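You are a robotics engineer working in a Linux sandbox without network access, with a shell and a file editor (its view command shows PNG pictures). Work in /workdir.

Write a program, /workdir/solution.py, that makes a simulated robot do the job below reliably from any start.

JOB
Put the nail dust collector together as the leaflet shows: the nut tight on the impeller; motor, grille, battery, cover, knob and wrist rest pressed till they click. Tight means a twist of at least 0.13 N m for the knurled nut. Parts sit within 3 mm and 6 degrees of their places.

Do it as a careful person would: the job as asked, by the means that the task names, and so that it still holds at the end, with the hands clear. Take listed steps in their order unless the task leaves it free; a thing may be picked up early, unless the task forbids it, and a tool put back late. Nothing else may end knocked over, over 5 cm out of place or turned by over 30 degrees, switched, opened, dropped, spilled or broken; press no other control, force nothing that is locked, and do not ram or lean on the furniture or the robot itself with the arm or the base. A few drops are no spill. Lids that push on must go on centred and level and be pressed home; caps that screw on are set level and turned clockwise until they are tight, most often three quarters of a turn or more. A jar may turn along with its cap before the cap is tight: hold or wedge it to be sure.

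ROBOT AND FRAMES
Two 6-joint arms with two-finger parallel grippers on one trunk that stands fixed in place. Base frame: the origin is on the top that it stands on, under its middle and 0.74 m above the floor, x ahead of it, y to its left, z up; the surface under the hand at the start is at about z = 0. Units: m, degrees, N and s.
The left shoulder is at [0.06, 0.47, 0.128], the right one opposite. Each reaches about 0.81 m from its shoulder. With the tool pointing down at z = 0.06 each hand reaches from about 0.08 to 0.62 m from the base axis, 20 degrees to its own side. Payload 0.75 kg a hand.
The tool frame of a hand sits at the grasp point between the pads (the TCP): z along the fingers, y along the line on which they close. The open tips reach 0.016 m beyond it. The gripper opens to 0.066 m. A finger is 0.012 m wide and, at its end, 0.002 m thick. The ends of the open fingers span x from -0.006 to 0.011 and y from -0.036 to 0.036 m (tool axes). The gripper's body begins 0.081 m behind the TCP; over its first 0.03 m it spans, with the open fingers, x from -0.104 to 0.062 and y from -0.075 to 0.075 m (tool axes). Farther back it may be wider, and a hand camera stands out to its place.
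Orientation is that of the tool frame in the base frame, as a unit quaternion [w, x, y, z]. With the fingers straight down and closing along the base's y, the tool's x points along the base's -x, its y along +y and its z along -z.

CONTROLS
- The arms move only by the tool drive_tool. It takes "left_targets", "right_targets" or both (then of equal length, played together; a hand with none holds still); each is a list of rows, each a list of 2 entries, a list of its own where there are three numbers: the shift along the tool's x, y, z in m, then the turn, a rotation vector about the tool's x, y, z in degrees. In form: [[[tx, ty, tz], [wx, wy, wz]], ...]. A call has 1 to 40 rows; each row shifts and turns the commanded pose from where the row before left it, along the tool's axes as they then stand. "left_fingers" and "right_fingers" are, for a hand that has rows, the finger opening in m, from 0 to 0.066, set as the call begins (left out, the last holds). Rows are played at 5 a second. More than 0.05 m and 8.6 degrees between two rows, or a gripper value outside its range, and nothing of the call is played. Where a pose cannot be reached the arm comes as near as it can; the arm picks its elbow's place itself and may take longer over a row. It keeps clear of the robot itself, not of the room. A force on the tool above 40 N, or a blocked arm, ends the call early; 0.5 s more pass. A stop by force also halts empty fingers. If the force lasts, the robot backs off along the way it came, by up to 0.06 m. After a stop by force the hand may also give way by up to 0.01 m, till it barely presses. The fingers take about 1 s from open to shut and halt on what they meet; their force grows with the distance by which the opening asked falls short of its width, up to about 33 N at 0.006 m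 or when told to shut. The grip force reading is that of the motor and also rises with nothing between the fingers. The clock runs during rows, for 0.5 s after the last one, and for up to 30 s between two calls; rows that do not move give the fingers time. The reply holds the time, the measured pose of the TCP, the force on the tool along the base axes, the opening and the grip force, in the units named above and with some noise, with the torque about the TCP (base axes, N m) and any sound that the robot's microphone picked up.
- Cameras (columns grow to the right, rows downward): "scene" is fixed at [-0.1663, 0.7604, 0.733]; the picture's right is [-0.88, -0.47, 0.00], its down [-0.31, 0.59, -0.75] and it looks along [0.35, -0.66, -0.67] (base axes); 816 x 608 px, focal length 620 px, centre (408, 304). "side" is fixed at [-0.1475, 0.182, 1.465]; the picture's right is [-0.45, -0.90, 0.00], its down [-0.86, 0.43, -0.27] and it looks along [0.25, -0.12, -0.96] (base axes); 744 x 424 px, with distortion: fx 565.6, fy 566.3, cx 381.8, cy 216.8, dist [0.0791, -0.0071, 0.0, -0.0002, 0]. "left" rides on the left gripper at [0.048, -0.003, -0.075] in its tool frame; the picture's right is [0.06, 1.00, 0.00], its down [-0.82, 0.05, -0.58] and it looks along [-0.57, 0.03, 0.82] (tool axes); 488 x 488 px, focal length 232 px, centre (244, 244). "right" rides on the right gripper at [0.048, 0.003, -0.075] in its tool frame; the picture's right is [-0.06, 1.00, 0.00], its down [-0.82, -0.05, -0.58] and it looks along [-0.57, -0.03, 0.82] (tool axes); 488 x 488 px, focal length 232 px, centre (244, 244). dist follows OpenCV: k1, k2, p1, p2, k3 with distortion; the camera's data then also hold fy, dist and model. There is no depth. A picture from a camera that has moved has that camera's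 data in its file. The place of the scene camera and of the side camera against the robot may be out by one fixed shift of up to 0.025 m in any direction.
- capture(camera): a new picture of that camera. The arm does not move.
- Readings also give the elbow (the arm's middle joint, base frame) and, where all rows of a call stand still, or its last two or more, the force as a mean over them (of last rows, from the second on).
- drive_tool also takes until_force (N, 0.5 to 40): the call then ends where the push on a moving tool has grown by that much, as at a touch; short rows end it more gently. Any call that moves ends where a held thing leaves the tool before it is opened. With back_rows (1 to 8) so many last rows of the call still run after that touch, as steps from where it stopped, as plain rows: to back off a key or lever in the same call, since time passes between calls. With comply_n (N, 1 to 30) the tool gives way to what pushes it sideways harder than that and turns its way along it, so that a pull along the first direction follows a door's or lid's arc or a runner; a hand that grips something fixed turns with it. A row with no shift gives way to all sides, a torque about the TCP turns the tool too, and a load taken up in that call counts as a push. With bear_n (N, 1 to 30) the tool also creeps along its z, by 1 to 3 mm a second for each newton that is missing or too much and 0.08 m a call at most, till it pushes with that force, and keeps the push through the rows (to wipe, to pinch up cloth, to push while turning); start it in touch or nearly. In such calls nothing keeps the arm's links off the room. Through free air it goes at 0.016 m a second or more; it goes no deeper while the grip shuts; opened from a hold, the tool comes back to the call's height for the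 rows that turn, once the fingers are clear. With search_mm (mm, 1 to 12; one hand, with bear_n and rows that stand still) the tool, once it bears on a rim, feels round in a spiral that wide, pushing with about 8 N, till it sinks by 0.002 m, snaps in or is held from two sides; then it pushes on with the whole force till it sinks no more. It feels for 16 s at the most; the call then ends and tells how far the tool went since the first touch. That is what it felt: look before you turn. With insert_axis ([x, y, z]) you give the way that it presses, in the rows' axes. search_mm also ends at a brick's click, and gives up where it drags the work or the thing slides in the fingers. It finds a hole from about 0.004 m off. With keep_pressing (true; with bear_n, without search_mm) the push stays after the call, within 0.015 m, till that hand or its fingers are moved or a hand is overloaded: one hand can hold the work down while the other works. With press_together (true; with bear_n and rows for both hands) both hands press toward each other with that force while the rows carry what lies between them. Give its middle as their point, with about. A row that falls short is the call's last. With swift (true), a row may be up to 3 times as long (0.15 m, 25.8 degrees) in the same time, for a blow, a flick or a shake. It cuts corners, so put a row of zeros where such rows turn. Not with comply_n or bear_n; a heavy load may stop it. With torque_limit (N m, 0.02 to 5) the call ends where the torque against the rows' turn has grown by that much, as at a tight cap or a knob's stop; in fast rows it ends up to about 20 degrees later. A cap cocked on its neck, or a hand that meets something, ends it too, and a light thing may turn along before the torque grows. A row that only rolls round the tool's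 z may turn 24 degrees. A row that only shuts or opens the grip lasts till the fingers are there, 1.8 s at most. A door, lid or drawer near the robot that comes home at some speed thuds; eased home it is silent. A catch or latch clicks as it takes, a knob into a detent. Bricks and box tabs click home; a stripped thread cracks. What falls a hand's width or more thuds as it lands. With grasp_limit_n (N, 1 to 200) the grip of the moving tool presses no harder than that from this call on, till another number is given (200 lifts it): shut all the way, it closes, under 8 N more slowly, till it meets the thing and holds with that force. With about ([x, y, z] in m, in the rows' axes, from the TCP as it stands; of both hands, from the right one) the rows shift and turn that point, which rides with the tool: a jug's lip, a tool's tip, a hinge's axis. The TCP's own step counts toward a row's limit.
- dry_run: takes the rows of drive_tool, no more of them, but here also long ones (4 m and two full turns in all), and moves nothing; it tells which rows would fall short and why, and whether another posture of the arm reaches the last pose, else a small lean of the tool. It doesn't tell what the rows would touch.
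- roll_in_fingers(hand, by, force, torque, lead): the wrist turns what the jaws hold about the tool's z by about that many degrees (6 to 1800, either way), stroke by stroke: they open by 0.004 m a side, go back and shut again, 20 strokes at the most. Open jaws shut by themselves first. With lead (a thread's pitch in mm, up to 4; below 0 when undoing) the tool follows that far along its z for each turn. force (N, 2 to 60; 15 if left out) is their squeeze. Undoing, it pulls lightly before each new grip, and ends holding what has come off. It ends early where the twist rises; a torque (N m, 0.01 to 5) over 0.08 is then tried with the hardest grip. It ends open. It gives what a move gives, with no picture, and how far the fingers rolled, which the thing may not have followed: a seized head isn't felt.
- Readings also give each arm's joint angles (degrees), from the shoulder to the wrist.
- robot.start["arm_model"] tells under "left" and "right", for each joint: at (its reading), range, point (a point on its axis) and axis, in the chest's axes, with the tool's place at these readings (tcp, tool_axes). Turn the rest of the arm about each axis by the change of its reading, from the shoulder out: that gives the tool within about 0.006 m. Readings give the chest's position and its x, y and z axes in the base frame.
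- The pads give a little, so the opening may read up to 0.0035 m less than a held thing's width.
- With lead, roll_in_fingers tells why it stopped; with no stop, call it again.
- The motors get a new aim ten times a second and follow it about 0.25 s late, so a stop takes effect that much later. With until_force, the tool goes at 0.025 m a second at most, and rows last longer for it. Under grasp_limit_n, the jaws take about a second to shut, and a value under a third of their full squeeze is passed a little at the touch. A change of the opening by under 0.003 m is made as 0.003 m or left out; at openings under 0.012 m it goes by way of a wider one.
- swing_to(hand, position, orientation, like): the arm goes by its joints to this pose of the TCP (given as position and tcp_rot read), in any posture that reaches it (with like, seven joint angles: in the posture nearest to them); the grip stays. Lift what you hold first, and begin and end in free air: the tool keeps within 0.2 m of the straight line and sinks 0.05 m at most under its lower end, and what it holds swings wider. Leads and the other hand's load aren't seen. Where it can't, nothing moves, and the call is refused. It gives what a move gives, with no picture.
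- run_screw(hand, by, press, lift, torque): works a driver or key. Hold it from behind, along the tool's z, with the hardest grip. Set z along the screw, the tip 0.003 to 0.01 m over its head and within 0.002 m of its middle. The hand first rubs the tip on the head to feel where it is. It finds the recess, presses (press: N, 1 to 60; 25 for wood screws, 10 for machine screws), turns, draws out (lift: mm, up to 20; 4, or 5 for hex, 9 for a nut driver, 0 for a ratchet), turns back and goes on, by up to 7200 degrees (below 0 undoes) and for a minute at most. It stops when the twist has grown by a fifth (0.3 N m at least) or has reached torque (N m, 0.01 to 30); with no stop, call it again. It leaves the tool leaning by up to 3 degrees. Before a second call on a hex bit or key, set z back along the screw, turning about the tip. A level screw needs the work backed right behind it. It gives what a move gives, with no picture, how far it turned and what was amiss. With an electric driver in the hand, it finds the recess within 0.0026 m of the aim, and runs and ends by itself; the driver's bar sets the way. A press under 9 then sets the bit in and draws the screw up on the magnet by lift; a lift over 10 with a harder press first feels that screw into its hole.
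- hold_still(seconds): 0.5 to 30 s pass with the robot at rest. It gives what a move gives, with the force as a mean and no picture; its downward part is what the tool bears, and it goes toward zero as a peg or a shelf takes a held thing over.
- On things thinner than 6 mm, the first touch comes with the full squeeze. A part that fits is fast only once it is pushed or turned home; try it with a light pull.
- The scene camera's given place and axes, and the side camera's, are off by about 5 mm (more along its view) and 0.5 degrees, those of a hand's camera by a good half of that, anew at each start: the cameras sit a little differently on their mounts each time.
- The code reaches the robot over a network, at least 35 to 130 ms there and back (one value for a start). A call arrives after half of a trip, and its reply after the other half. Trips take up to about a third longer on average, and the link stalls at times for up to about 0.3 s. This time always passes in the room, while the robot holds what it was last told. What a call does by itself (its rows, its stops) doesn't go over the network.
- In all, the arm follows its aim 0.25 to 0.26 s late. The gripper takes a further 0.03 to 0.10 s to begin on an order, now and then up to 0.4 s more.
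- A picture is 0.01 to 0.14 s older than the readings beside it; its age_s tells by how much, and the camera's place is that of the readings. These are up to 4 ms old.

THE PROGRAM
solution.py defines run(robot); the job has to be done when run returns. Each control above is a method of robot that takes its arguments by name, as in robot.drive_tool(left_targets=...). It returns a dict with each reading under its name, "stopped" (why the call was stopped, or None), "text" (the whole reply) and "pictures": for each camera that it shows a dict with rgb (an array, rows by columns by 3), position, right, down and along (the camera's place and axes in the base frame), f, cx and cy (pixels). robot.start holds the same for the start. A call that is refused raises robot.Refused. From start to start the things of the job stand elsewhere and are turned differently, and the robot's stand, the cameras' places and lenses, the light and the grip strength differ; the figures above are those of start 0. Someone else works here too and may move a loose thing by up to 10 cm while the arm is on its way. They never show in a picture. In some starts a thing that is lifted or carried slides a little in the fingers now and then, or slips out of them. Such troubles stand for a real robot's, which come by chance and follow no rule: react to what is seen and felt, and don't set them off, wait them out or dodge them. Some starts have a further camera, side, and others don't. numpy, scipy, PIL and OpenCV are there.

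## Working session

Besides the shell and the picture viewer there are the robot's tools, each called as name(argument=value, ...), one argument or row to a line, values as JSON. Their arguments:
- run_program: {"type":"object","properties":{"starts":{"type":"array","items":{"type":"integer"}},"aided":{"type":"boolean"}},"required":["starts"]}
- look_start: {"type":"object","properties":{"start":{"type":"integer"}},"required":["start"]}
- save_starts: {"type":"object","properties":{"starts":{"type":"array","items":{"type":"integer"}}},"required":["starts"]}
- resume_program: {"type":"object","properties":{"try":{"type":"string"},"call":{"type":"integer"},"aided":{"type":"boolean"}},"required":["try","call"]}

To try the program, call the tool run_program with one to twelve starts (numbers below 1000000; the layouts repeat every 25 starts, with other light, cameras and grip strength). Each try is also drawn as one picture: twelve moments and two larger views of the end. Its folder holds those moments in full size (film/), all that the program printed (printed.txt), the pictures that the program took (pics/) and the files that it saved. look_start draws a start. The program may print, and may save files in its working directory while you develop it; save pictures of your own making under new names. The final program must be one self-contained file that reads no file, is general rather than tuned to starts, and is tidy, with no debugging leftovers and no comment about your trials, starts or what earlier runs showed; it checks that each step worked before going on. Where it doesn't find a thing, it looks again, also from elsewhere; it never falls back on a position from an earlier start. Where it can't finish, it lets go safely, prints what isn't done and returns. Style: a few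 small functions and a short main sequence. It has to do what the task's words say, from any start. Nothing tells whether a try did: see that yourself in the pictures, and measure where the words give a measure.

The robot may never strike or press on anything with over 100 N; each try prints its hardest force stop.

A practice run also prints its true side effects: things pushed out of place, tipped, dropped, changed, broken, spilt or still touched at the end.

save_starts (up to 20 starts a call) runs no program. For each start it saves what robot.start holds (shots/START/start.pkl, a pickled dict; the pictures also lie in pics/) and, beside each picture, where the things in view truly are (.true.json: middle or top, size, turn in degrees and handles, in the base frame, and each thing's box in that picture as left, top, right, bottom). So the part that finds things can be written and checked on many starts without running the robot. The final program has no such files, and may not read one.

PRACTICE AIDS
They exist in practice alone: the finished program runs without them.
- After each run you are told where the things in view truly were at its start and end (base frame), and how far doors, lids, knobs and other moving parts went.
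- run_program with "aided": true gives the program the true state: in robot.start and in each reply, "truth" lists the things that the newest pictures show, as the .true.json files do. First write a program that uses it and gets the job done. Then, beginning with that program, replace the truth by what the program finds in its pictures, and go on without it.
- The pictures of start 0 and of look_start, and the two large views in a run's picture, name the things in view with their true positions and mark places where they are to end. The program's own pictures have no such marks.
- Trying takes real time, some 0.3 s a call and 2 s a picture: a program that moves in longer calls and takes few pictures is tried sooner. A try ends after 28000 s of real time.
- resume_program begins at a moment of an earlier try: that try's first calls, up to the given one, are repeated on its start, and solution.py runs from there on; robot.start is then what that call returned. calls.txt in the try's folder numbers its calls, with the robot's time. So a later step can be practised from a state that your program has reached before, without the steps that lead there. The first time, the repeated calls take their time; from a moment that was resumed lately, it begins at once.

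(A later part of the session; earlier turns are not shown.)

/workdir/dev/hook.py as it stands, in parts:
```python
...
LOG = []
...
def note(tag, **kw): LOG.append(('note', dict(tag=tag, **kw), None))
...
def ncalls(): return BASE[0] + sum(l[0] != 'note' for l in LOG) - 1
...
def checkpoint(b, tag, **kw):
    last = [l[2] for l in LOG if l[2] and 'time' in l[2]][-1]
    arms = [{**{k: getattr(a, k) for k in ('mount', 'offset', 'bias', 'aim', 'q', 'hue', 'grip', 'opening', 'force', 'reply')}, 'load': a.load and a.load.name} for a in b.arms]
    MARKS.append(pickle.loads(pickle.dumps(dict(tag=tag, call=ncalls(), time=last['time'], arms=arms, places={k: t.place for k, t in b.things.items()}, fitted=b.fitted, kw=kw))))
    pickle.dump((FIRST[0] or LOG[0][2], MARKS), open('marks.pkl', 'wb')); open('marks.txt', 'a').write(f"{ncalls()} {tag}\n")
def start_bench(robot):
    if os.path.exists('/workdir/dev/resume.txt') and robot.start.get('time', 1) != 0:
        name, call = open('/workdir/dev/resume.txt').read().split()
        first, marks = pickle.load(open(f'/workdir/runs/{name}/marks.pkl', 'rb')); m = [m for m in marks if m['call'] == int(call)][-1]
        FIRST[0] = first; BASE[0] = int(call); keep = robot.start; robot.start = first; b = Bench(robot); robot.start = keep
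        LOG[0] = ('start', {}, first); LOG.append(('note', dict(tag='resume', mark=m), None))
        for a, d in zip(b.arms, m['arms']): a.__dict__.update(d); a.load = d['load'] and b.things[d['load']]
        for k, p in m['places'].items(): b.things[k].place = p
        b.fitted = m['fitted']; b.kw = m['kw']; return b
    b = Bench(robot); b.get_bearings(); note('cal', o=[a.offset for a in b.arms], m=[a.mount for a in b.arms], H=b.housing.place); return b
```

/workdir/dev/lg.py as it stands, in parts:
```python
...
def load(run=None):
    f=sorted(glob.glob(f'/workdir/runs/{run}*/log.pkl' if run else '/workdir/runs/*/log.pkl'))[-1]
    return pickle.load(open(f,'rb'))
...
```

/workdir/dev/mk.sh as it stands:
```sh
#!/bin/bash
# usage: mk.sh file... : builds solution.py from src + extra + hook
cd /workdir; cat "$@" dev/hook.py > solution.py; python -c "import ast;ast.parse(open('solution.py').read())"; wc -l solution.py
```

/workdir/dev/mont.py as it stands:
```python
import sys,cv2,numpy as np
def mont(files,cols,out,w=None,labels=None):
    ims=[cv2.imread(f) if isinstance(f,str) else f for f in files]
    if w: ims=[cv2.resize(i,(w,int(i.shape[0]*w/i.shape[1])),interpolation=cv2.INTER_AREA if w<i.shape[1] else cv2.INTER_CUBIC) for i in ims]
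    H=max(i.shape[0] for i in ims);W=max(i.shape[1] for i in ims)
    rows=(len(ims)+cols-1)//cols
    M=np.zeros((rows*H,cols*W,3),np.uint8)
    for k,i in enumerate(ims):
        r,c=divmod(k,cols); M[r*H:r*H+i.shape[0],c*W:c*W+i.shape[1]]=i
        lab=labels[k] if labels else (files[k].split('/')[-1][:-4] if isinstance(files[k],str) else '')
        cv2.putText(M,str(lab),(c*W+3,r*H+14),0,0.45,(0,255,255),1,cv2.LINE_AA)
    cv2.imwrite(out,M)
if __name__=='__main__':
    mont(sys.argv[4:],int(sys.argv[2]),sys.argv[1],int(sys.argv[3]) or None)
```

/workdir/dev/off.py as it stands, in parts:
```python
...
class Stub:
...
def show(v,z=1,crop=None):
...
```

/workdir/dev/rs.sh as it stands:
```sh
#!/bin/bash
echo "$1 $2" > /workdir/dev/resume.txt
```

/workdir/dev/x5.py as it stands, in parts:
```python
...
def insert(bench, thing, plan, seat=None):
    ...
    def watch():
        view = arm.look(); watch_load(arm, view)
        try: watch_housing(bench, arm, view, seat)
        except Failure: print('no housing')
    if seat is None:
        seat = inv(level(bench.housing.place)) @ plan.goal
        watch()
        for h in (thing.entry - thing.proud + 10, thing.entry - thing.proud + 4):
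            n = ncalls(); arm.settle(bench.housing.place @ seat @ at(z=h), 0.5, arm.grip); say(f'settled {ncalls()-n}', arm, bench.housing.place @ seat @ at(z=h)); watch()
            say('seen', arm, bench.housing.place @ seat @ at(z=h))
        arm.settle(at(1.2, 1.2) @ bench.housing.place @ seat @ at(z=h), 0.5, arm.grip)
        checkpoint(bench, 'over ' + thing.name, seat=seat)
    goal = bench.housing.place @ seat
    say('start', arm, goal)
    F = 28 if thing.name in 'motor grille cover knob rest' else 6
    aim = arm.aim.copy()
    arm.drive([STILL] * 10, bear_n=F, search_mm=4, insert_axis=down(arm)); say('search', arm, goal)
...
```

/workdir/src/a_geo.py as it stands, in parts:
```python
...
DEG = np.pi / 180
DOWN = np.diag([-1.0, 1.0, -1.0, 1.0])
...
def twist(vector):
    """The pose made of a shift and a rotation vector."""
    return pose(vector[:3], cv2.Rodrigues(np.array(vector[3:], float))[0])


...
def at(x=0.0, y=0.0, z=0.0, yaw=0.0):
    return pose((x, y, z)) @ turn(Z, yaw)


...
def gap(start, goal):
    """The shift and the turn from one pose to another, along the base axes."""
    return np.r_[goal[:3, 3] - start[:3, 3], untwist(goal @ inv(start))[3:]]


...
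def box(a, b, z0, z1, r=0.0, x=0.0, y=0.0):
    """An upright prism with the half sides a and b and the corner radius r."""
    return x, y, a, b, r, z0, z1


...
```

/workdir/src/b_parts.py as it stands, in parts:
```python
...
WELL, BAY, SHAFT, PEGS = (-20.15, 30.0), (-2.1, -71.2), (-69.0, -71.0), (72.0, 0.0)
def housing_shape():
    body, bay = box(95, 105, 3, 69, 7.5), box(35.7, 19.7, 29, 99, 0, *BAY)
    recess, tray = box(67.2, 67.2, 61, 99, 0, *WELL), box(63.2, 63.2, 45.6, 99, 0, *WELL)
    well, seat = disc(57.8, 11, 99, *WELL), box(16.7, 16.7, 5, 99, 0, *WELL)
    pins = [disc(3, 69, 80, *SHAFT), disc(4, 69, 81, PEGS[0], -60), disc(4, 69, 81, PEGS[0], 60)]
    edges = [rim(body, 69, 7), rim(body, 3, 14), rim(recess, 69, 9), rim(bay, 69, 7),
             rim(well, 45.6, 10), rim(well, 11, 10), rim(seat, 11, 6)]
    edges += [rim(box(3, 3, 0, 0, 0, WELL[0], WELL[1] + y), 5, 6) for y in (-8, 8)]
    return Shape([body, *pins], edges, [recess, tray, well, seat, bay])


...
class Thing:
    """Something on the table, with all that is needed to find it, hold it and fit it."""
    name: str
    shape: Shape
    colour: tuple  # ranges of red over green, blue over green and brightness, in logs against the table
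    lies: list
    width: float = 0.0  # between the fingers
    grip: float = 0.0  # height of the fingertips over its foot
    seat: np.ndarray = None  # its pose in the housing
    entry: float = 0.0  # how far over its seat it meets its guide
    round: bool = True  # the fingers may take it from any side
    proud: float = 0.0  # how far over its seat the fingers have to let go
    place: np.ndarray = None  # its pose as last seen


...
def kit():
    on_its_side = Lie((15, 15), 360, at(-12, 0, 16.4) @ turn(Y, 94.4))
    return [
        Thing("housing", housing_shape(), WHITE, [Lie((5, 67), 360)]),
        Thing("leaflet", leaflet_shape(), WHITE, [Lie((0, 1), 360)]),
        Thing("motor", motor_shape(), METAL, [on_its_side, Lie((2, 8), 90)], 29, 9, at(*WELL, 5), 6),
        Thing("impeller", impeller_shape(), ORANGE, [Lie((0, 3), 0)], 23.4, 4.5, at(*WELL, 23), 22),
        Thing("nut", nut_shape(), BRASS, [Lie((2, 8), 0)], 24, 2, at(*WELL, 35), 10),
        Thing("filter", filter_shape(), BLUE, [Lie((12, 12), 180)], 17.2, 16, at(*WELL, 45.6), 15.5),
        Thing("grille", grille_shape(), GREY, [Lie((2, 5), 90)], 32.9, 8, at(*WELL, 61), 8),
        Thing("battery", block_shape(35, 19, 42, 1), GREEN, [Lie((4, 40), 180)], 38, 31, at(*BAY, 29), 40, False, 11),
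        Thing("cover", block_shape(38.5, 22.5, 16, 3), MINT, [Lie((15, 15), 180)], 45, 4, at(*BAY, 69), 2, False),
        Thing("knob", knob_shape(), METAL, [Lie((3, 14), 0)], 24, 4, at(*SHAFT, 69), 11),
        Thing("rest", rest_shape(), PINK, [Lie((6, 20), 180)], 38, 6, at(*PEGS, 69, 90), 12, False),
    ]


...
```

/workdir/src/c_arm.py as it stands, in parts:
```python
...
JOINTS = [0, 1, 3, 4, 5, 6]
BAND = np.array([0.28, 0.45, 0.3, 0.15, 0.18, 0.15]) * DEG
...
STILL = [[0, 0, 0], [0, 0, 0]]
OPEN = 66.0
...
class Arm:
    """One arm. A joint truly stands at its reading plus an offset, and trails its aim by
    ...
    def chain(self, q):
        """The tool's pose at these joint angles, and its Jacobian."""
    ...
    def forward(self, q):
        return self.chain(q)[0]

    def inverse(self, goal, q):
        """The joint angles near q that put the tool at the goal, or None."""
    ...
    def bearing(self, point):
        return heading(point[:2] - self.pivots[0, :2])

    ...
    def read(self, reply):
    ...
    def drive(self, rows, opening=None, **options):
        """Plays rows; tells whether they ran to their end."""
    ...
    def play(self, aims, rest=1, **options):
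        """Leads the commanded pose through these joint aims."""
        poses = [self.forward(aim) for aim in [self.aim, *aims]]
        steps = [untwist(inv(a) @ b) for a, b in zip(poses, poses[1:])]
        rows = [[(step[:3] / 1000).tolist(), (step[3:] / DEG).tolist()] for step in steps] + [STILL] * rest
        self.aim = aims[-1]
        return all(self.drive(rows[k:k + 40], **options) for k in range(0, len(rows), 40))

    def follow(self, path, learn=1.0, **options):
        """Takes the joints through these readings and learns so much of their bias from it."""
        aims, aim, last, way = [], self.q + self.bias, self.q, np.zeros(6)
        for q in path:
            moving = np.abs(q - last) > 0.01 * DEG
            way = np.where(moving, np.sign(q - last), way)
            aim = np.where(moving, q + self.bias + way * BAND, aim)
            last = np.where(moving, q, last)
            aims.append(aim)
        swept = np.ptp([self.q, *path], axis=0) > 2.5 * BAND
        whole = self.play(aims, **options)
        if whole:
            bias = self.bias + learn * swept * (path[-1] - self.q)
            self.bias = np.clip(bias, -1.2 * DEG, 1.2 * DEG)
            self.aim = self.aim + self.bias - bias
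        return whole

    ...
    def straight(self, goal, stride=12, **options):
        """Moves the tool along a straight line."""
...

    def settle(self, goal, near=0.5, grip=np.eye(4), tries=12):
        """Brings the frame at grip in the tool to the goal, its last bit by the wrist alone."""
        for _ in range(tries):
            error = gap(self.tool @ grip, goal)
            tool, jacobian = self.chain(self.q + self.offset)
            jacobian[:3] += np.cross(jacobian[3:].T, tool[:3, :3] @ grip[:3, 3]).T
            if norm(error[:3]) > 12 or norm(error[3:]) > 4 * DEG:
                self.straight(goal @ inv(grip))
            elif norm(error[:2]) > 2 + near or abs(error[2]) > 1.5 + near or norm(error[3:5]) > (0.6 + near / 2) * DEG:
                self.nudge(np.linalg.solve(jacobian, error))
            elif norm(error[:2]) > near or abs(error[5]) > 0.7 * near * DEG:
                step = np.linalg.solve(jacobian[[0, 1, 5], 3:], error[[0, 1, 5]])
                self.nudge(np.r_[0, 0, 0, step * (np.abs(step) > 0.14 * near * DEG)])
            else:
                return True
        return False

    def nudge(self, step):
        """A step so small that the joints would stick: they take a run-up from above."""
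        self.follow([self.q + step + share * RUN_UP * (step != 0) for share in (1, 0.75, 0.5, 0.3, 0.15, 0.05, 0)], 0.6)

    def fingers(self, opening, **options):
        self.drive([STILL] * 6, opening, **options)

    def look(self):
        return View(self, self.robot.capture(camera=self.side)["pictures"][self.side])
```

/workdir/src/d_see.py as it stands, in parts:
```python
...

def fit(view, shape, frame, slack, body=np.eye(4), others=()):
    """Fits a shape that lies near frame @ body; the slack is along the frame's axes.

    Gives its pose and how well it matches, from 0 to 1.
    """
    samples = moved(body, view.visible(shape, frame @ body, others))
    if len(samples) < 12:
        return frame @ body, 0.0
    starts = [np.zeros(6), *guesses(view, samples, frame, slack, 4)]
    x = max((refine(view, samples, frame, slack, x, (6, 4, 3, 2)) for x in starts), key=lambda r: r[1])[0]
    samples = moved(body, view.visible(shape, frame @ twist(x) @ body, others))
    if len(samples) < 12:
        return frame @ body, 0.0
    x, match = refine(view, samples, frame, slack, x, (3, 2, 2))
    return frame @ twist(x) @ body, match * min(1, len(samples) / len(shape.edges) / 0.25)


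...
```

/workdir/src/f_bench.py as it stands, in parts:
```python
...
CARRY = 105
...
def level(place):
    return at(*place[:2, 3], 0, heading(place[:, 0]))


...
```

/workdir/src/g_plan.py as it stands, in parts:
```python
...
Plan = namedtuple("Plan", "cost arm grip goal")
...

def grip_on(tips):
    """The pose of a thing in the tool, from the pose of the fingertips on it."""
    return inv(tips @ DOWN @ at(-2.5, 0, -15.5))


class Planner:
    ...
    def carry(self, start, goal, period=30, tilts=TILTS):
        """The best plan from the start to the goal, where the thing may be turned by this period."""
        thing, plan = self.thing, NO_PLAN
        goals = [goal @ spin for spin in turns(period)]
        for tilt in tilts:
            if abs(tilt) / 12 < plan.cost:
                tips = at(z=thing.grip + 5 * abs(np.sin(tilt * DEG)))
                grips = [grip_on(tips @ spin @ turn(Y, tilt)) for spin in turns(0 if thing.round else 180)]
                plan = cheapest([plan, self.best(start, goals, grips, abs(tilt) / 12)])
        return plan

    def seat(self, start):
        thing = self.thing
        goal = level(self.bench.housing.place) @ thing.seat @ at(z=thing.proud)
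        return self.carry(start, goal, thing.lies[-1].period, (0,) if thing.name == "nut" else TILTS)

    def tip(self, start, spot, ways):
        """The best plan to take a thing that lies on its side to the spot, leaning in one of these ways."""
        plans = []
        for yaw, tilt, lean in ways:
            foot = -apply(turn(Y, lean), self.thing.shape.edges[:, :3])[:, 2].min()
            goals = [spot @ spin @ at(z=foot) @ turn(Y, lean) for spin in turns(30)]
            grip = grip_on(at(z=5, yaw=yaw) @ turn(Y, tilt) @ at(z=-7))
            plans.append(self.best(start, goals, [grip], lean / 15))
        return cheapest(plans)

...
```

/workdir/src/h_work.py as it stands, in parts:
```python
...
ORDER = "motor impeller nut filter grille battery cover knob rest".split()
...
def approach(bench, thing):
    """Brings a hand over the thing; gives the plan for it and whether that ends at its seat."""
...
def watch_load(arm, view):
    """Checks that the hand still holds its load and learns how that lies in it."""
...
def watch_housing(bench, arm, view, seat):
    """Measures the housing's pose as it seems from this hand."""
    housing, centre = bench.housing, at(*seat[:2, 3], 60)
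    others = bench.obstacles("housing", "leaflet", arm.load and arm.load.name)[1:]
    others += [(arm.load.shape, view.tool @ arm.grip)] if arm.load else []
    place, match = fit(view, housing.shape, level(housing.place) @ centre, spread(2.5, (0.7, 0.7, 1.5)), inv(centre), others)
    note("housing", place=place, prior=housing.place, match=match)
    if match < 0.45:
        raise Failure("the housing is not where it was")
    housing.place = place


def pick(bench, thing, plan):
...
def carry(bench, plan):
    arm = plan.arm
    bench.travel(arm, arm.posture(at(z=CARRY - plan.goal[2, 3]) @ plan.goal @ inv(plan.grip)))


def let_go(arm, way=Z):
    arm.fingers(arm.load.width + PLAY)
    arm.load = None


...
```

View /workdir/dev/m.png

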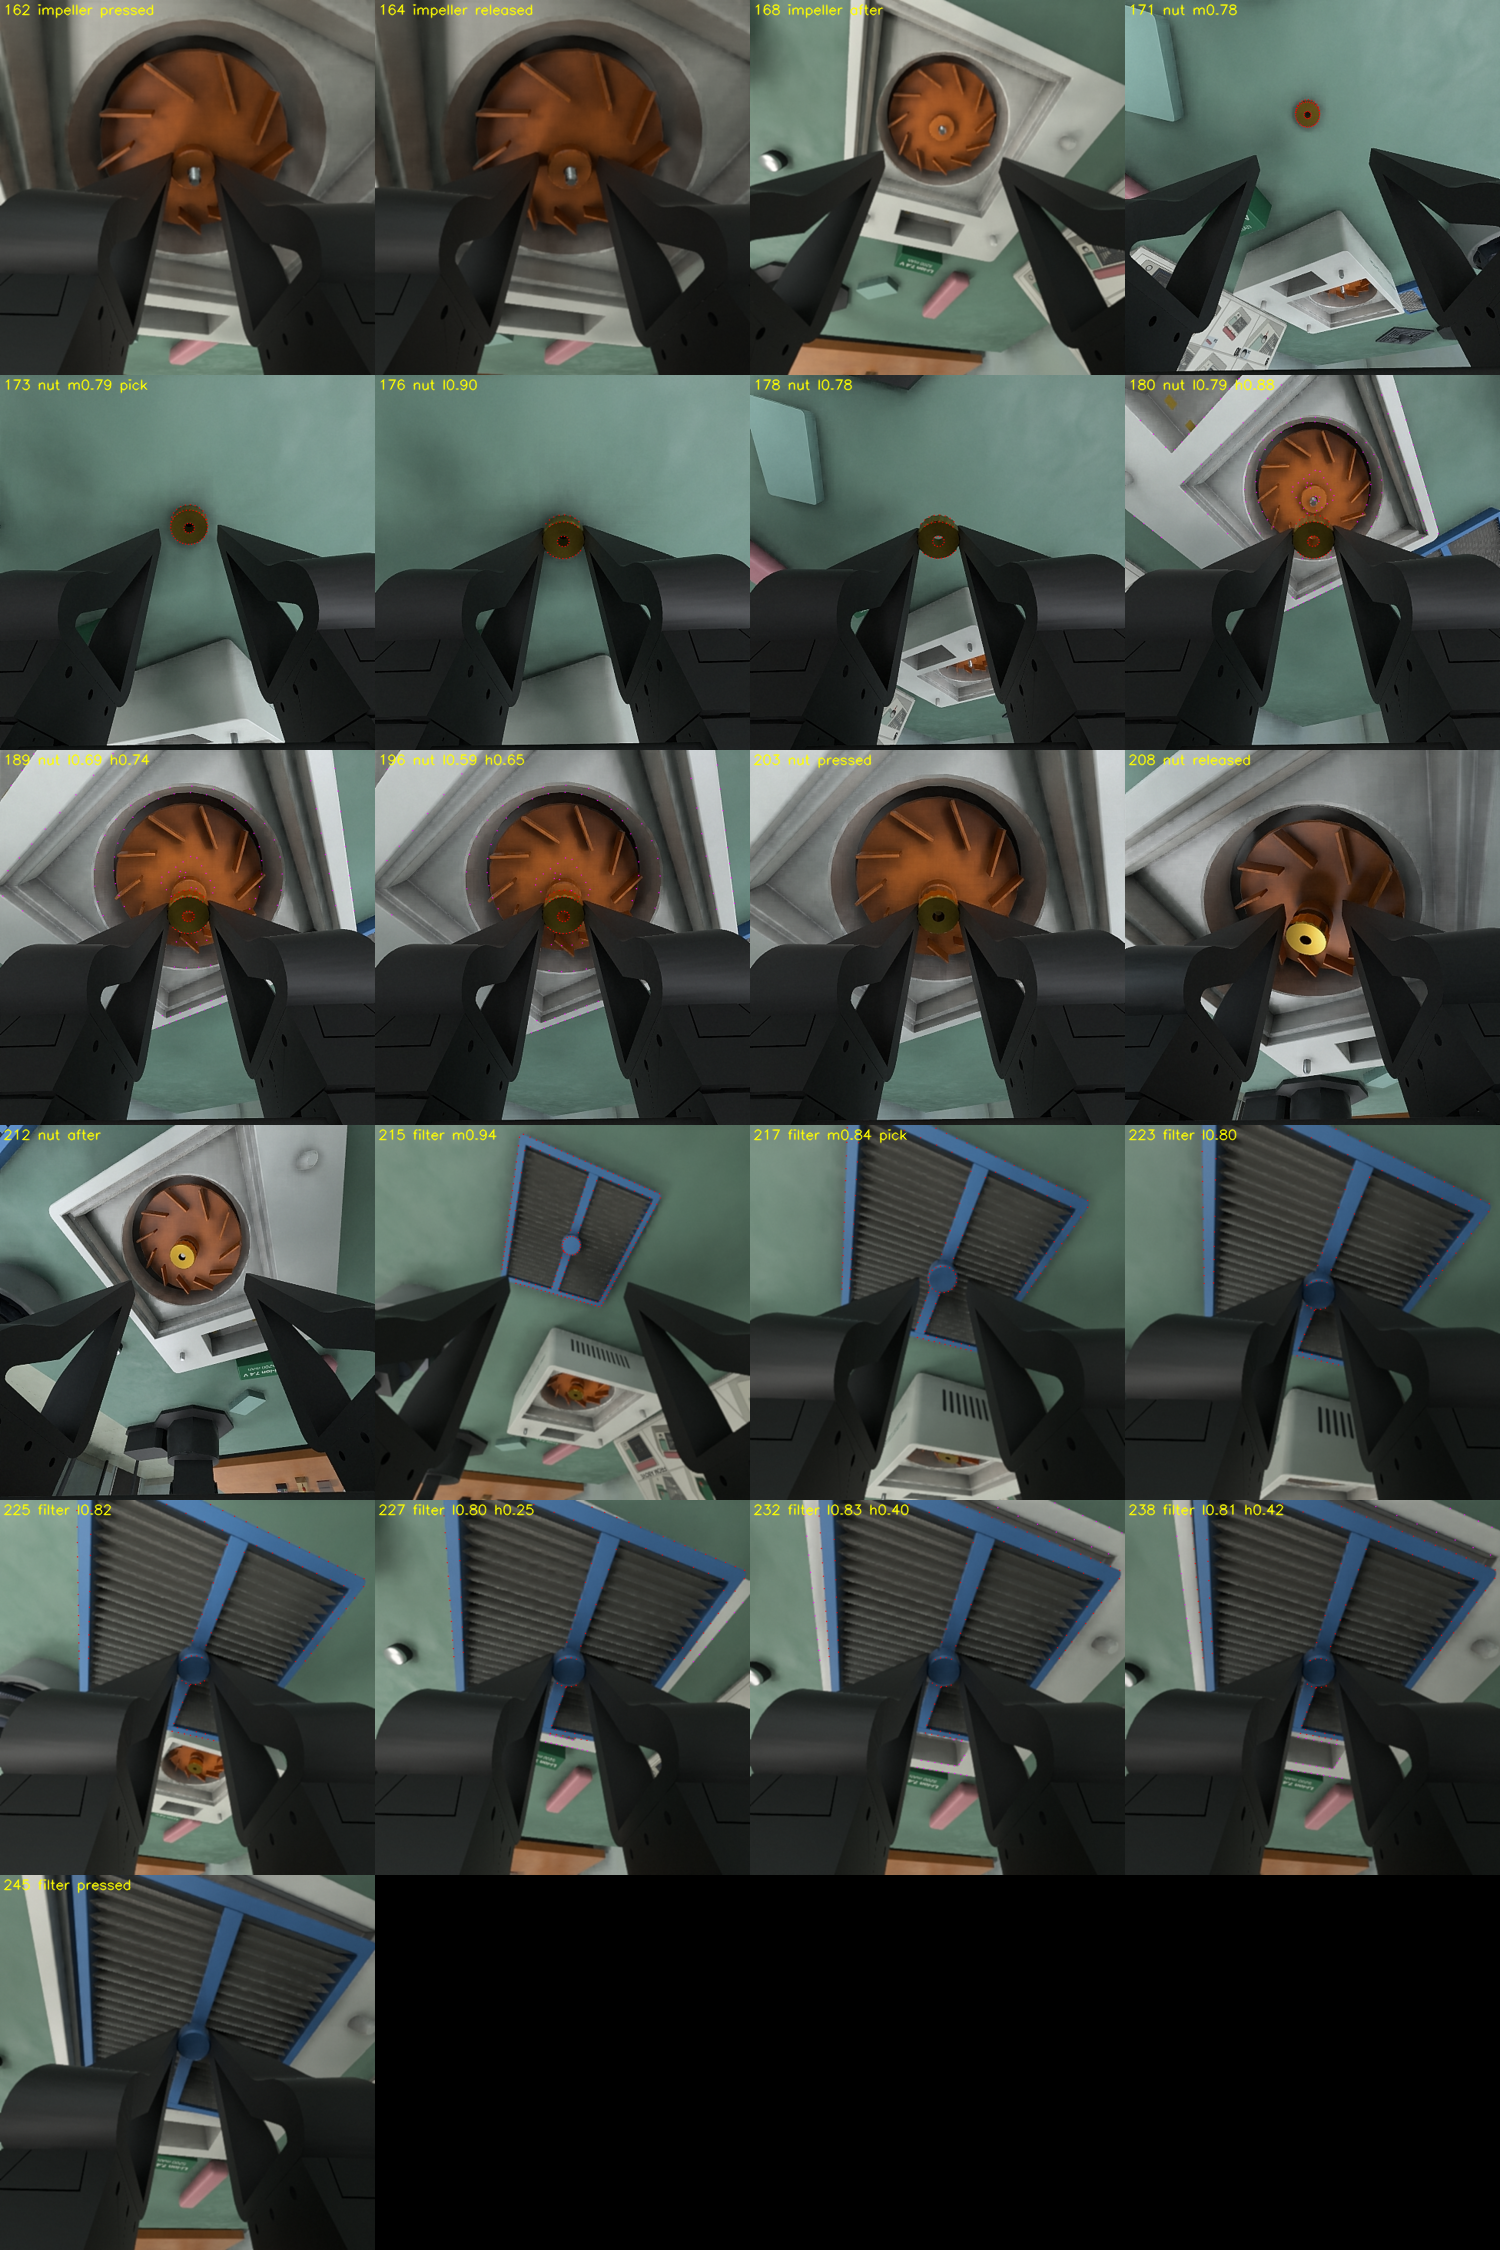

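```bash
cd /workdir; python - <<'E'
s=open('src/c_arm.py').read()
s=s.replace("""            bias = self.bias + learn * swept * (path[-1] - self.q)
""","""            miss = path[-1] - self.q
            bias = self.bias + learn * miss * (swept | (np.abs(miss) > 2 * BAND))
""")
a=s.index('    def settle(');b=s.index('    def nudge(')
s=s[:a]+'''    def levers(self, grip):
        """The Jacobian of the frame at grip in the tool."""
        tool, jacobian = self.chain(self.q + self.offset)
        jacobian[:3] += np.cross(jacobian[3:].T, tool[:3, :3] @ grip[:3, 3]).T
        return jacobian

    def settle(self, goal, near, grip=np.eye(4), over=0.0, tries=12):
        """Brings the frame at grip so high over the goal that the shoulder alone would lower it there."""
        for _ in range(tries):
            jacobian = self.levers(grip)
            swing = jacobian[:, 1] / jacobian[2, 1]
            error = gap(self.tool @ grip, goal) + over * swing
            rest = error - error[2] * swing
            if norm(error[:3]) > 12 or norm(error[3:]) > 4 * DEG:
                self.straight(at(z=over) @ goal @ inv(grip))
            elif norm(rest[:2]) > 2 + near or abs(error[2]) > 1.5 + near or norm(rest[3:5]) > (0.6 + near / 2) * DEG:
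                self.nudge(np.linalg.solve(jacobian, error))
            elif norm(rest[:2]) > near or abs(rest[5]) > 0.7 * near * DEG:
                step = np.linalg.solve(jacobian[[0, 1, 5], 3:], rest[[0, 1, 5]])
                self.nudge(np.r_[0, 0, 0, step * (np.abs(step) > 0.14 * near * DEG)])
            else:
                return True
        return False

    def dip(self, depth):
        """Lowers the tool by the shoulder alone, so that no other joint slips."""
        step = np.eye(6)[1] * depth / -self.levers(np.eye(4))[2, 1]
        self.follow([self.q + share * step for share in (0.3, 0.6, 0.85, 1)], 0)

'''+s[b:]
open('src/c_arm.py','w').write(s)
s=open('src/b_parts.py').read()
s=s.replace('at(*WELL, 5), 6)','at(*WELL, 6), 5)').replace('at(*WELL, 23), 22)','at(*WELL, 25), 21)').replace('at(*WELL, 35), 10)','at(*WELL, 37), 9)')
s=s.replace('at(*BAY, 29), 40, False, 11)','at(*BAY, 40), 29, False)').replace('at(*BAY, 69), 2, False)','at(*BAY, 69), 13, False)').replace('box(35.7, 19.7, 29, 99','box(35.7, 19.7, 40, 99').replace("38, 31, at","38, 32.5, at")
s=s.replace("    proud: float = 0.0  # how far over its seat the fingers have to let go\n","")
open('src/b_parts.py','w').write(s)
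s=open('src/g_plan.py').read()
s=s.replace(" @ at(z=thing.proud)","")
s=s.replace('''def grip_on(tips):
    """The pose of a thing in the tool, from the pose of the fingertips on it."""
    return inv(tips @ DOWN @ at(-2.5, 0, -15.5))''','''def grip_on(thing, tips):
    """The pose of a thing in the tool, from the pose of the fingertips on it; the nut is held on the wrist's axis."""
    return inv(tips @ DOWN @ at(-0.5 if thing.name == "nut" else -2.5, 0, -15.5))''')
s=s.replace("grip_on(tips @ spin","grip_on(thing, tips @ spin").replace("grip_on(at(z=5","grip_on(self.thing, at(z=5")
open('src/g_plan.py','w').write(s)
s=open('src/d_see.py').read()
s=s.replace("body=np.eye(4), others=()):","body=np.eye(4), others=(), enough=0.25):").replace("len(shape.edges) / 0.25)","len(shape.edges) / enough)")
s=s.replace("    Gives its pose and how well it matches, from 0 to 1.","    Gives its pose and how well it matches, from 0 to 1; less if not enough of its edges show.")
open('src/d_see.py','w').write(s)
s=open('src/h_work.py').read()
s=s.replace("inv(centre), others)","inv(centre), others, 0.1)")
open('src/h_work.py','w').write(s)
E
cat > dev/x6.py <<'E'
def say(tag, arm, goal):
    e = gap(arm.tool @ arm.grip, goal); r = arm.reply
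    extra = [l.replace('; the commanded pose is now the measured one', ' [reset]')[:120] for l in r['text'].split('\n') if not l.startswith(('time', 'left', 'right', 'chest', 'stops so')) and l]
    print(tag, f"t={r['time']:.0f}", e[:3].round(1), (e[3:] / DEG).round(1), 'F', arm.force, f'o={arm.opening:.1f}', *extra)
def down(arm): return (arm.tool[:3, :3].T @ -Z).tolist()
def true(name):
    for t in [l[2] for l in LOG if l[0] == 'capture'][-1].get('truth', []):
        if t['name'].split()[-1].replace('pack', 'battery') in name: print('  TRUE', t['name'], t['centre'], t['yaw'], t['tilt'], t['foot_top_z'])
def screw(bench, arm, goal):
    for stroke in range(5):
        arm.fingers(32); q = arm.q.copy(); way = np.sign(arm.levers(np.eye(4))[5, 5]) * -1
        start = -way * 140 * DEG
        arm.follow([np.r_[q[:5], r] for r in np.linspace(q[5], start, 16)[1:]], 0)
        arm.fingers(0); say('grip', arm, goal); q = arm.q.copy()
        for k in range(7):
            ok = arm.follow([np.r_[arm.q[:5], r] for r in arm.q[5] + way * DEG * np.arange(10, 41, 10)], 0, torque_limit=0.25)
            print('  ', (arm.q[5] / DEG).round(), 'lag', ((arm.aim - arm.q)[5] / DEG).round(1), 'tz', arm.reply[arm.side + '_wrist_torque'][2], 'F', arm.force, gap(arm.tool @ arm.grip, goal)[:3].round(1), arm.reply['stopped'] or '', 'heard' in arm.reply['text'] and arm.reply['text'].split('heard')[1][:20] or '')
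            if not ok: break
        arm.look(); true('nut motor impeller')
        if not ok: break
def insert(bench, thing, plan, seat=None):
    arm = plan.arm
    def watch():
        view = arm.look(); watch_load(arm, view)
        try: watch_housing(bench, arm, view, seat)
        except Failure: print('no housing')
    if seat is None:
        seat = inv(level(bench.housing.place)) @ plan.goal
        watch()
        entry = lambda: bench.housing.place @ seat @ at(z=thing.entry)
        arm.settle(entry(), 1.5, arm.grip, 10); watch()
        n = ncalls(); ok = arm.settle(entry(), 0.35, arm.grip, 4); say(f'settled {ok} {ncalls()-n}', arm, entry()); watch(); say('seen', arm, entry())
        arm.settle(entry(), 0.35, arm.grip, 4)
        checkpoint(bench, 'over ' + thing.name, seat=seat)
    goal = bench.housing.place @ seat
    height = lambda: (arm.tool @ arm.grip)[2, 3] - goal[2, 3]
    say('start', arm, goal)
    arm.dip(height() - thing.entry + 7); say('dip', arm, goal)
    if height() > thing.entry - 2.5:
        arm.dip(8); say('dip2', arm, goal)
    if height() > thing.entry - 2.5:
        arm.drive([STILL] * 10, bear_n=6, search_mm=3, insert_axis=down(arm)); say('search', arm, goal)
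    here = arm.tool; F = dict(impeller=8, nut=3, filter=4).get(thing.name, 30)
    arm.straight(at(z=-height() - (3 if thing.name != 'nut' else 0)) @ here, 6, learn=0); say('home', arm, goal)
    if F > 5 and 'heard' not in arm.reply['text']:
        arm.drive([STILL] * 15, bear_n=F, insert_axis=down(arm)); say('bear', arm, goal)
        arm.drive([[(np.array(down(arm)) * 0.003).tolist(), [0, 0, 0]]], until_force=0.5); say('reset', arm, goal)
    arm.look(); note('pressed', name=thing.name); true(thing.name)
    checkpoint(bench, 'in ' + thing.name, seat=seat)
    if thing.name == 'nut': screw(bench, arm, goal)
    let_go(arm); arm.look(); note('released', name=thing.name)
    g = at(z=30) @ arm.tool; arm.straight(g); print('retreat err', gap(arm.tool, g)[:3]); arm.straight(at(z=CARRY + 25 - arm.tool[2, 3]) @ arm.tool, 20)
    bench.fitted[thing.name] = seat
    arm.fingers(OPEN); view = arm.look(); watch_housing(bench, arm, view, seat); note('after', name=thing.name); true(thing.name + ' housing')
def run(robot):
    bench = start_bench(robot)
    for arm in bench.arms:
        if arm.load: insert(bench, arm.load, Plan(0, arm, None, None), bench.kw['seat'])
    for name in ORDER:
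        thing = bench.things[name]
        while name not in bench.fitted:
            checkpoint(bench, name)
            plan, last = approach(bench, thing); print(name, plan.arm.side, round(plan.cost, 1), last)
            try: pick(bench, thing, plan)
            except Failure as e: print(e); continue
            carry(bench, plan)
            (insert if last else set_down)(bench, thing, plan)
E
dev/rs.sh 012_start0 168; dev/mk.sh src/[a-h]*.py dev/x6.py
```

```text
1224 solution.py
```

resume_program(
  try="012_start0",
  call=168,
  aided=true,
)

```text
start 0: the program ran to its end; ended at 474 s after 49 calls; force stops 0; side effects: none; picture: runs/013_start0/film.png
truly, at the start (base frame, m): fan impeller middle [0.333, 0.19, 0.006], turned -176.0 degrees; pleated filter middle [0.137, 0.173, 0.013], turned -84.0 degrees; fan motor middle [0.18, -0.3, 0.015], turned -82.0 degrees; knurled nut middle [0.128, -0.285, 0.005], turned -142.0 degrees; intake grille middle [0.265, 0.444, 0.009], turned 43.0 degrees; battery pack middle [0.273, -0.235, 0.021], turned 82.0 degrees; battery cover middle [0.222, -0.394, 0.008], turned -48.0 degrees; fan knob middle [0.059, -0.129, 0.008], turned 172.0 degrees; wrist rest middle [0.368, -0.378, 0.013], turned -95.0 degrees; dust collector housing middle [0.26, -0.05, 0.041], turned -90.0 degrees; dust collector leaflet middle [0.591, -0.064, 0.133], turned -93.0 degrees
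truly, at the end (base frame, m): fan impeller middle [0.239, -0.02, 0.031], turned 155.0 degrees; pleated filter middle [0.137, 0.173, 0.013], turned -84.0 degrees; fan motor middle [0.24, -0.02, 0.027], turned 90.0 degrees; knurled nut middle [0.24, -0.02, 0.048], turned -135.0 degrees; intake grille middle [0.265, 0.444, 0.009], turned 43.0 degrees; battery pack middle [0.273, -0.235, 0.021], turned 82.0 degrees; battery cover middle [0.222, -0.394, 0.008], turned -48.0 degrees; fan knob middle [0.059, -0.129, 0.008], turned 172.0 degrees; wrist rest middle [0.368, -0.378, 0.013], turned -95.0 degrees; dust collector housing middle [0.26, -0.05, 0.041], turned -90.0 degrees; dust collector leaflet middle [0.591, -0.064, 0.133], turned -93.0 degrees
nut right 2.7 True
settled False 12 t=442 [-0.5  0.3 -3.6] [-0.3  0.1  0.1] F [-1.1  0.2  1.2] o=22.4
seen t=442 [-0.5  0.1 -3.7] [-0.2  0.1  0.2] F [-1.1  0.2  1.2] o=22.4
start t=468 [ -0.9  -1.5 -12.9] [-0.3 -0.2 -0.4] F [-1.  -0.9  0. ] o=22.4
dip t=470 [-0.5 -0.1 -3.7] [ 0.6 -0.5 -0.4] F [-0.9 -2.7  2.6] o=22.4
home t=472 [-0.7 -0.7 -3.6] [ 0.5 -0.5 -0.4] F [-1.3 -1.6  8.1] o=22.4
  TRUE knurled nut [0.24, -0.02, 0.048] -135.0 0 [0.043, 0.052]
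  File "solution.py", line 1186, in run
  File "solution.py", line 1169, in insert
  File "solution.py", line 1132, in screw
  File "solution.py", line 376, in follow
  File "solution.py", line 364, in play
  File "solution.py", line 364, in <genexpr>
  File "solution.py", line 352, in drive
  File "solution.py", line 1198, in call
Refused: row 1 steps farther than a row can; nothing moved
calls 48 cpu 3
```

```bash
cd /workdir; cat > dev/t16.py <<'E'
exec(open('/workdir/dev/off.py').read())
L=pickle.load(open(f'/workdir/runs/{sys.argv[1]}/log.pkl','rb'));r=Stub();r.start=L[0][2];a=Arm(r,sys.argv[2]);n=0
m=[l[1]['mark'] for l in L if l[0]=='note' and l[1]['tag']=='resume']
if m:d=m[0]['arms'][a.side=='right'];a.q=d['q'];a.aim=d['aim'];n=m[0]['call']
cmd=a.forward(a.aim);f=lambda v:' '.join(f'{x:5.2f}' for x in v)
for nm,kw,rep in L[1:]:
    if nm=='note':continue
    n+=1
    if a.side+'_targets' not in kw:continue
    q0,aim0=a.q.copy(),a.aim.copy()
    for t,w in kw[a.side+'_targets']:cmd=cmd@twist(np.r_[np.array(t)*1e3,np.array(w)*DEG])
    a.read(rep)
    if 'commanded pose is now' in rep['text']:cmd=a.forward(a.q)
    a.aim=a.inverse(cmd,a.q);p=(at(yaw=-a.bearing(a.tool[:3,3]))[:3,:3]@gap(a.forward(q0),a.forward(a.q))[:3])
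    if int(sys.argv[3])<=n<=int(sys.argv[4]):print(n,'daim',f((a.aim-aim0)/DEG),'| dq',f((a.q-q0)/DEG),'| lag',f((a.aim-a.q)/DEG),'| rtz',f(p))
E
python dev/t16.py 013_start0 right 181 212
```

```text
182 daim -1.35 55.54 -65.78  0.60 10.64 -1.85 | dq -1.24 54.91 -66.04  0.89 11.47 -1.98 | lag -0.43  0.19 -1.00  0.46  0.35 -0.62 | rtz 290.30 -5.12  5.10
184 daim -0.27  1.26  7.58 -0.91 -10.11 -0.80 | dq -0.31  1.51  6.18 -0.76 -9.78 -0.64 | lag -0.39 -0.06  0.39  0.31  0.02 -0.78 | rtz  4.98 -5.44 -44.30
185 daim  0.24 -0.45 -0.30  0.23  0.61 -0.22 | dq -0.01  0.00  0.06  0.06  0.60 -0.18 | lag -0.14 -0.51  0.03  0.48  0.03 -0.82 | rtz -2.41  0.11 -0.40
186 daim -0.25 -0.39  2.10  0.02 -2.17  0.04 | dq  0.11 -0.93  1.90  0.07 -2.28  0.05 | lag -0.49  0.03  0.23  0.44  0.14 -0.83 | rtz -0.76  1.10 -1.60
188 daim -0.03  0.73 -0.24  0.11  0.20  0.11 | dq  0.00  0.68 -0.07  0.22  0.08  0.24 | lag -0.52  0.07  0.06  0.32  0.27 -0.97 | rtz -0.52  0.76 -5.40
189 daim  0.30 -0.48 -0.21 -0.19 -0.20  0.01 | dq -0.05 -0.02 -0.06 -0.19  0.21 -0.40 | lag -0.17 -0.39 -0.09  0.32 -0.14 -0.56 | rtz -0.45 -1.04  0.40
190 daim -0.05 -0.02 -0.06  0.09 -0.14  0.12 | dq -0.01  0.01 -0.03 -0.06 -0.64  0.25 | lag -0.21 -0.42 -0.11  0.47  0.36 -0.69 | rtz  2.40 -0.34  0.20
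191 daim -0.01  0.01 -0.03  0.11  0.26  0.15 | dq -0.00  0.02  0.02  0.19  0.82 -0.06 | lag -0.22 -0.43 -0.16  0.38 -0.20 -0.49 | rtz -2.95  0.66 -0.30
192 daim -0.00  0.02  0.02  0.16 -0.27 -0.06 | dq  0.02  0.05 -0.07  0.05 -0.71 -0.01 | lag -0.24 -0.46 -0.07  0.50  0.24 -0.54 | rtz  2.80  0.25 -0.00
193 daim  0.02  0.05 -0.07 -0.21  0.25 -0.08 | dq -0.02 -0.05  0.02 -0.43  0.45  0.28 | lag -0.21 -0.36 -0.17  0.72  0.05 -0.90 | rtz -1.65 -1.52  0.20
194 daim -0.02 -0.05  0.02  0.23 -0.08 -0.15 | dq -0.01 -0.02  0.03  0.84 -0.29 -0.44 | lag -0.21 -0.39 -0.18  0.10  0.26 -0.61 | rtz  0.91  2.61  0.10
195 daim -0.01 -0.02  0.03 -0.26  0.06  0.10 | dq -0.01  0.01  0.03 -0.78 -0.09  0.24 | lag -0.21 -0.42 -0.18  0.63  0.41 -0.75 | rtz  0.09 -2.66 -0.30
196 daim -0.01  0.01  0.03  0.23  0.10 -0.05 | dq -0.02  0.10 -0.19  0.41  0.23 -0.14 | lag -0.21 -0.51  0.04  0.44  0.27 -0.66 | rtz  0.06  1.21  0.10
197 daim -0.02  0.10 -0.19  0.17  0.20  0.12 | dq  0.00  0.04 -0.02  0.08  0.48 -0.02 | lag -0.22 -0.45 -0.13  0.53 -0.02 -0.52 | rtz -1.63  0.32 -0.30
198 daim  0.00  0.04 -0.02 -0.17 -0.16 -0.11 | dq  0.03 -0.09  0.12 -0.12 -0.79  0.06 | lag -0.25 -0.32 -0.27  0.48  0.62 -0.69 | rtz  2.23 -0.19  0.20
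199 daim  0.03 -0.09  0.12 -0.06  0.16  0.05 | dq -0.08  0.03 -0.03 -0.02  0.57  0.09 | lag -0.14 -0.45 -0.11  0.44  0.20 -0.72 | rtz -1.86 -0.74 -0.20
201 daim -0.08  0.03 -0.03  0.15 -0.05 -0.20 | dq  0.01  0.02 -0.04  0.27 -0.01 -0.23 | lag -0.23 -0.43 -0.10  0.33  0.16 -0.68 | rtz  0.26  0.96  0.10
202 daim  0.01  0.02 -0.04 -0.10 -0.02  0.14 | dq -0.03  0.05 -0.08  0.07  0.13 -0.21 | lag -0.19 -0.46 -0.07  0.16  0.01 -0.33 | rtz -0.09 -0.04  0.00
203 daim -0.03  0.05 -0.08 -0.06 -0.02 -0.17 | dq -0.02 -0.04  0.11 -0.20  0.07  0.20 | lag -0.20 -0.37 -0.25  0.30 -0.08 -0.70 | rtz -0.74 -0.83 -0.20
204 daim -0.02 -0.04  0.11  0.08 -0.23  0.15 | dq  0.03  0.07 -0.13 -0.08 -0.45 -0.10 | lag -0.26 -0.48 -0.01  0.46  0.14 -0.44 | rtz  2.15 -0.00  0.10
205 daim  0.03  0.07 -0.13  0.03  0.25 -0.13 | dq -0.05  0.07 -0.23  0.08  0.66  0.09 | lag -0.17 -0.48  0.08  0.42 -0.28 -0.67 | rtz -1.23 -0.17  0.50
206 daim -0.05  0.07 -0.23  0.14  0.06 -0.07 | dq  0.04 -0.03  0.08 -0.04 -0.30  0.05 | lag -0.26 -0.38 -0.22  0.60  0.09 -0.79 | rtz  0.69  0.17 -0.10
207 daim  0.04 -0.03  0.08  0.03  0.04  0.19 | dq -0.05 -0.01  0.00  0.51  0.09 -0.21 | lag -0.17 -0.40 -0.15  0.12  0.04 -0.39 | rtz -0.29  1.28  0.10
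208 daim -0.05 -0.01  0.00 -0.13  0.16 -0.27 | dq  0.01 -0.01 -0.01 -0.61  0.00  0.20 | lag -0.23 -0.40 -0.13  0.59  0.20 -0.86 | rtz  0.02 -1.93  0.10
209 daim  0.01 -0.01 -0.01  0.17  0.00 -0.06 | dq -0.05  0.10 -0.18  0.34  0.14  0.01 | lag -0.17 -0.51  0.04  0.42  0.06 -0.92 | rtz  0.37  0.69  0.10
210 daim -0.05  0.10 -0.18  0.09  0.09 -0.15 | dq  0.01  0.01  0.01  0.14  0.18 -0.44 | lag -0.23 -0.42 -0.16  0.37 -0.03 -0.63 | rtz -0.67  0.60 -0.10
211 daim  0.01  0.01  0.01 -0.07 -0.04  0.17 | dq -0.04 -0.02  0.03  0.06 -0.33  0.20 | lag -0.19 -0.39 -0.17  0.24  0.25 -0.65 | rtz  1.02 -0.13  0.10
212 daim -0.04 -0.02  0.03 -0.01  0.12  0.12 | dq  0.02  0.16 -0.17 -0.19  0.15 -0.33 | lag -0.24 -0.57  0.03  0.42  0.23 -0.20 | rtz  0.19 -0.46 -0.50
```

```bash
cd /workdir; cat > dev/t17.py <<'E'
exec(open('/workdir/dev/t16.py').read().replace("print(n,'daim'","R.append(np.r_[a.aim/DEG,a.q/DEG,np.array(rep[a.side+'_joint angles'])[JOINTS]]);0 and print(n,'daim'").replace("cmd=a.forward(a.aim);","R=[];cmd=a.forward(a.aim);"))
R=np.array(R)
for j in(3,4,5):
    o=np.argsort(R[:,j]);print(j);print(' aim',R[o,j]-R[:,j].mean());print('   q',R[o,6+j]-R[:,j].mean());print(' rdg',R[o,12+j]-R[:,j].mean())
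E
python dev/t17.py 013_start0 right 189 212
```

```text
3
 aim [-0.38 -0.29 -0.26 -0.23 -0.18 -0.09 -0.09 -0.04 -0.03 -0.03 -0.02 -0.01 -0.    0.02  0.06  0.06  0.14  0.16  0.19  0.23  0.23  0.25  0.32]
   q [-0.7  -0.76 -0.88 -0.95 -0.56 -0.54 -0.39 -0.19 -0.48 -0.52 -0.52 -0.47 -0.11 -0.39 -0.53 -0.26 -0.4  -0.43  0.07 -0.2  -0.19  0.01 -0.05]
 rdg [-0.73 -0.83 -0.93 -0.93 -0.53 -0.53 -0.43 -0.23 -0.43 -0.43 -0.53 -0.43 -0.13 -0.43 -0.53 -0.23 -0.33 -0.43 -0.03 -0.23 -0.13 -0.03 -0.03]
4
 aim [-0.43 -0.42 -0.28 -0.25 -0.23 -0.19 -0.18 -0.16 -0.09 -0.06  0.    0.02  0.03  0.05  0.09  0.1   0.1   0.13  0.29  0.3   0.34  0.38  0.46]
   q [-0.67 -0.78 -0.14 -0.51 -0.36 -0.6  -0.23  0.04 -0.36 -0.67  0.08  0.3   0.01 -0.11 -0.   -0.1   0.12  0.09  0.09  0.23  0.09  0.41  0.24]
 rdg [-0.6 -0.7 -0.1 -0.4 -0.3 -0.4 -0.1  0.1 -0.4 -0.5  0.3  0.2  0.  -0.1  0.   0.   0.1  0.2  0.2  0.1  0.2  0.4  0.2]
5
 aim [-0.43 -0.28 -0.26 -0.23 -0.15 -0.14 -0.09 -0.07 -0.07  0.02  0.04  0.05  0.06  0.06  0.07  0.08  0.12  0.13  0.17  0.17  0.19  0.26  0.31]
   q [0.2  0.64 0.39 0.63 0.64 0.06 0.61 0.59 0.62 0.63 0.6  0.43 0.5  0.73 0.41 0.77 0.87 0.85 0.86 1.08 0.71 0.79 0.8 ]
 rdg [0.17 0.67 0.37 0.57 0.47 0.07 0.57 0.67 0.57 0.77 0.67 0.47 0.47 0.67 0.47 0.67 0.87 0.87 0.97 0.97 0.67 0.77 0.77]
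```

```bash
cd /workdir; python - <<'E'
s=open('src/c_arm.py').read()
s=s.replace("self.nudge(np.r_[0, 0, 0, step * (np.abs(step) > 0.14 * near * DEG)])","self.shake(np.r_[0, 0, 0, step * (np.abs(step) > 0.17 * near * DEG)])")
s=s.replace('''    def dip(self''','''    def shake(self, step):
        """A finer step still: the joints swing to and fro and come to rest in the middle of their dead band."""
        goal, moving = self.q + step, step != 0
        self.play([goal + self.bias + swing * DEG * moving for swing in (1.3, -1.1, 0.9, -0.7, 0.5, -0.3, 0)])
        self.bias = self.bias + 0.4 * moving * (goal - self.q)

    def dip(self''')
open('src/c_arm.py','w').write(s)
s=open('dev/x6.py').read()
s=s.replace("arm.follow([np.r_[q[:5], r] for r in np.linspace(q[5], start, 16)[1:]], 0)","arm.follow([q] + [np.r_[q[:5], r] for r in np.linspace(q[5], start, 18)[1:]], 0)")
s=s.replace("np.arange(10, 41, 10)","np.arange(8, 41, 8)").replace("0.35, arm.grip","0.5, arm.grip")
open('dev/x6.py','w').write(s)
E
cat runs/013_start0/marks.txt; dev/rs.sh 013_start0 216; dev/mk.sh src/[a-h]*.py dev/x6.py; python - <<'E'
s=open('/workdir/dev/x6.py').read()
s=s.replace("    say('start', arm, goal)\n","    if not SKIP.pop() if SKIP else True: lower(bench, thing, arm, goal, height, seat)\n    finish(bench, thing, arm, goal, seat)\ndef lower(bench, thing, arm, goal, height, seat):\n    say('start', arm, goal)\n")
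s=s.replace("    if thing.name == 'nut': screw(","def finish(bench, thing, arm, goal, seat):\n    if thing.name == 'nut': screw(")
s=s.replace("        if arm.load: insert(","        if arm.load: SKIP.append(bench.tag.startswith('in ')); insert(")
s="SKIP = []\n"+s
open('/workdir/dev/x6.py','w').write(s)
s=open('/workdir/dev/hook.py').read()
s=s.replace("b.kw = m['kw'];","b.kw = m['kw']; b.tag = m['tag'];")
open('/workdir/dev/hook.py','w').write(s)
E
dev/mk.sh src/[a-h]*.py dev/x6.py
```

```text
168 nut
212 over nut
215 in nut
1230 solution.py
1235 solution.py
```

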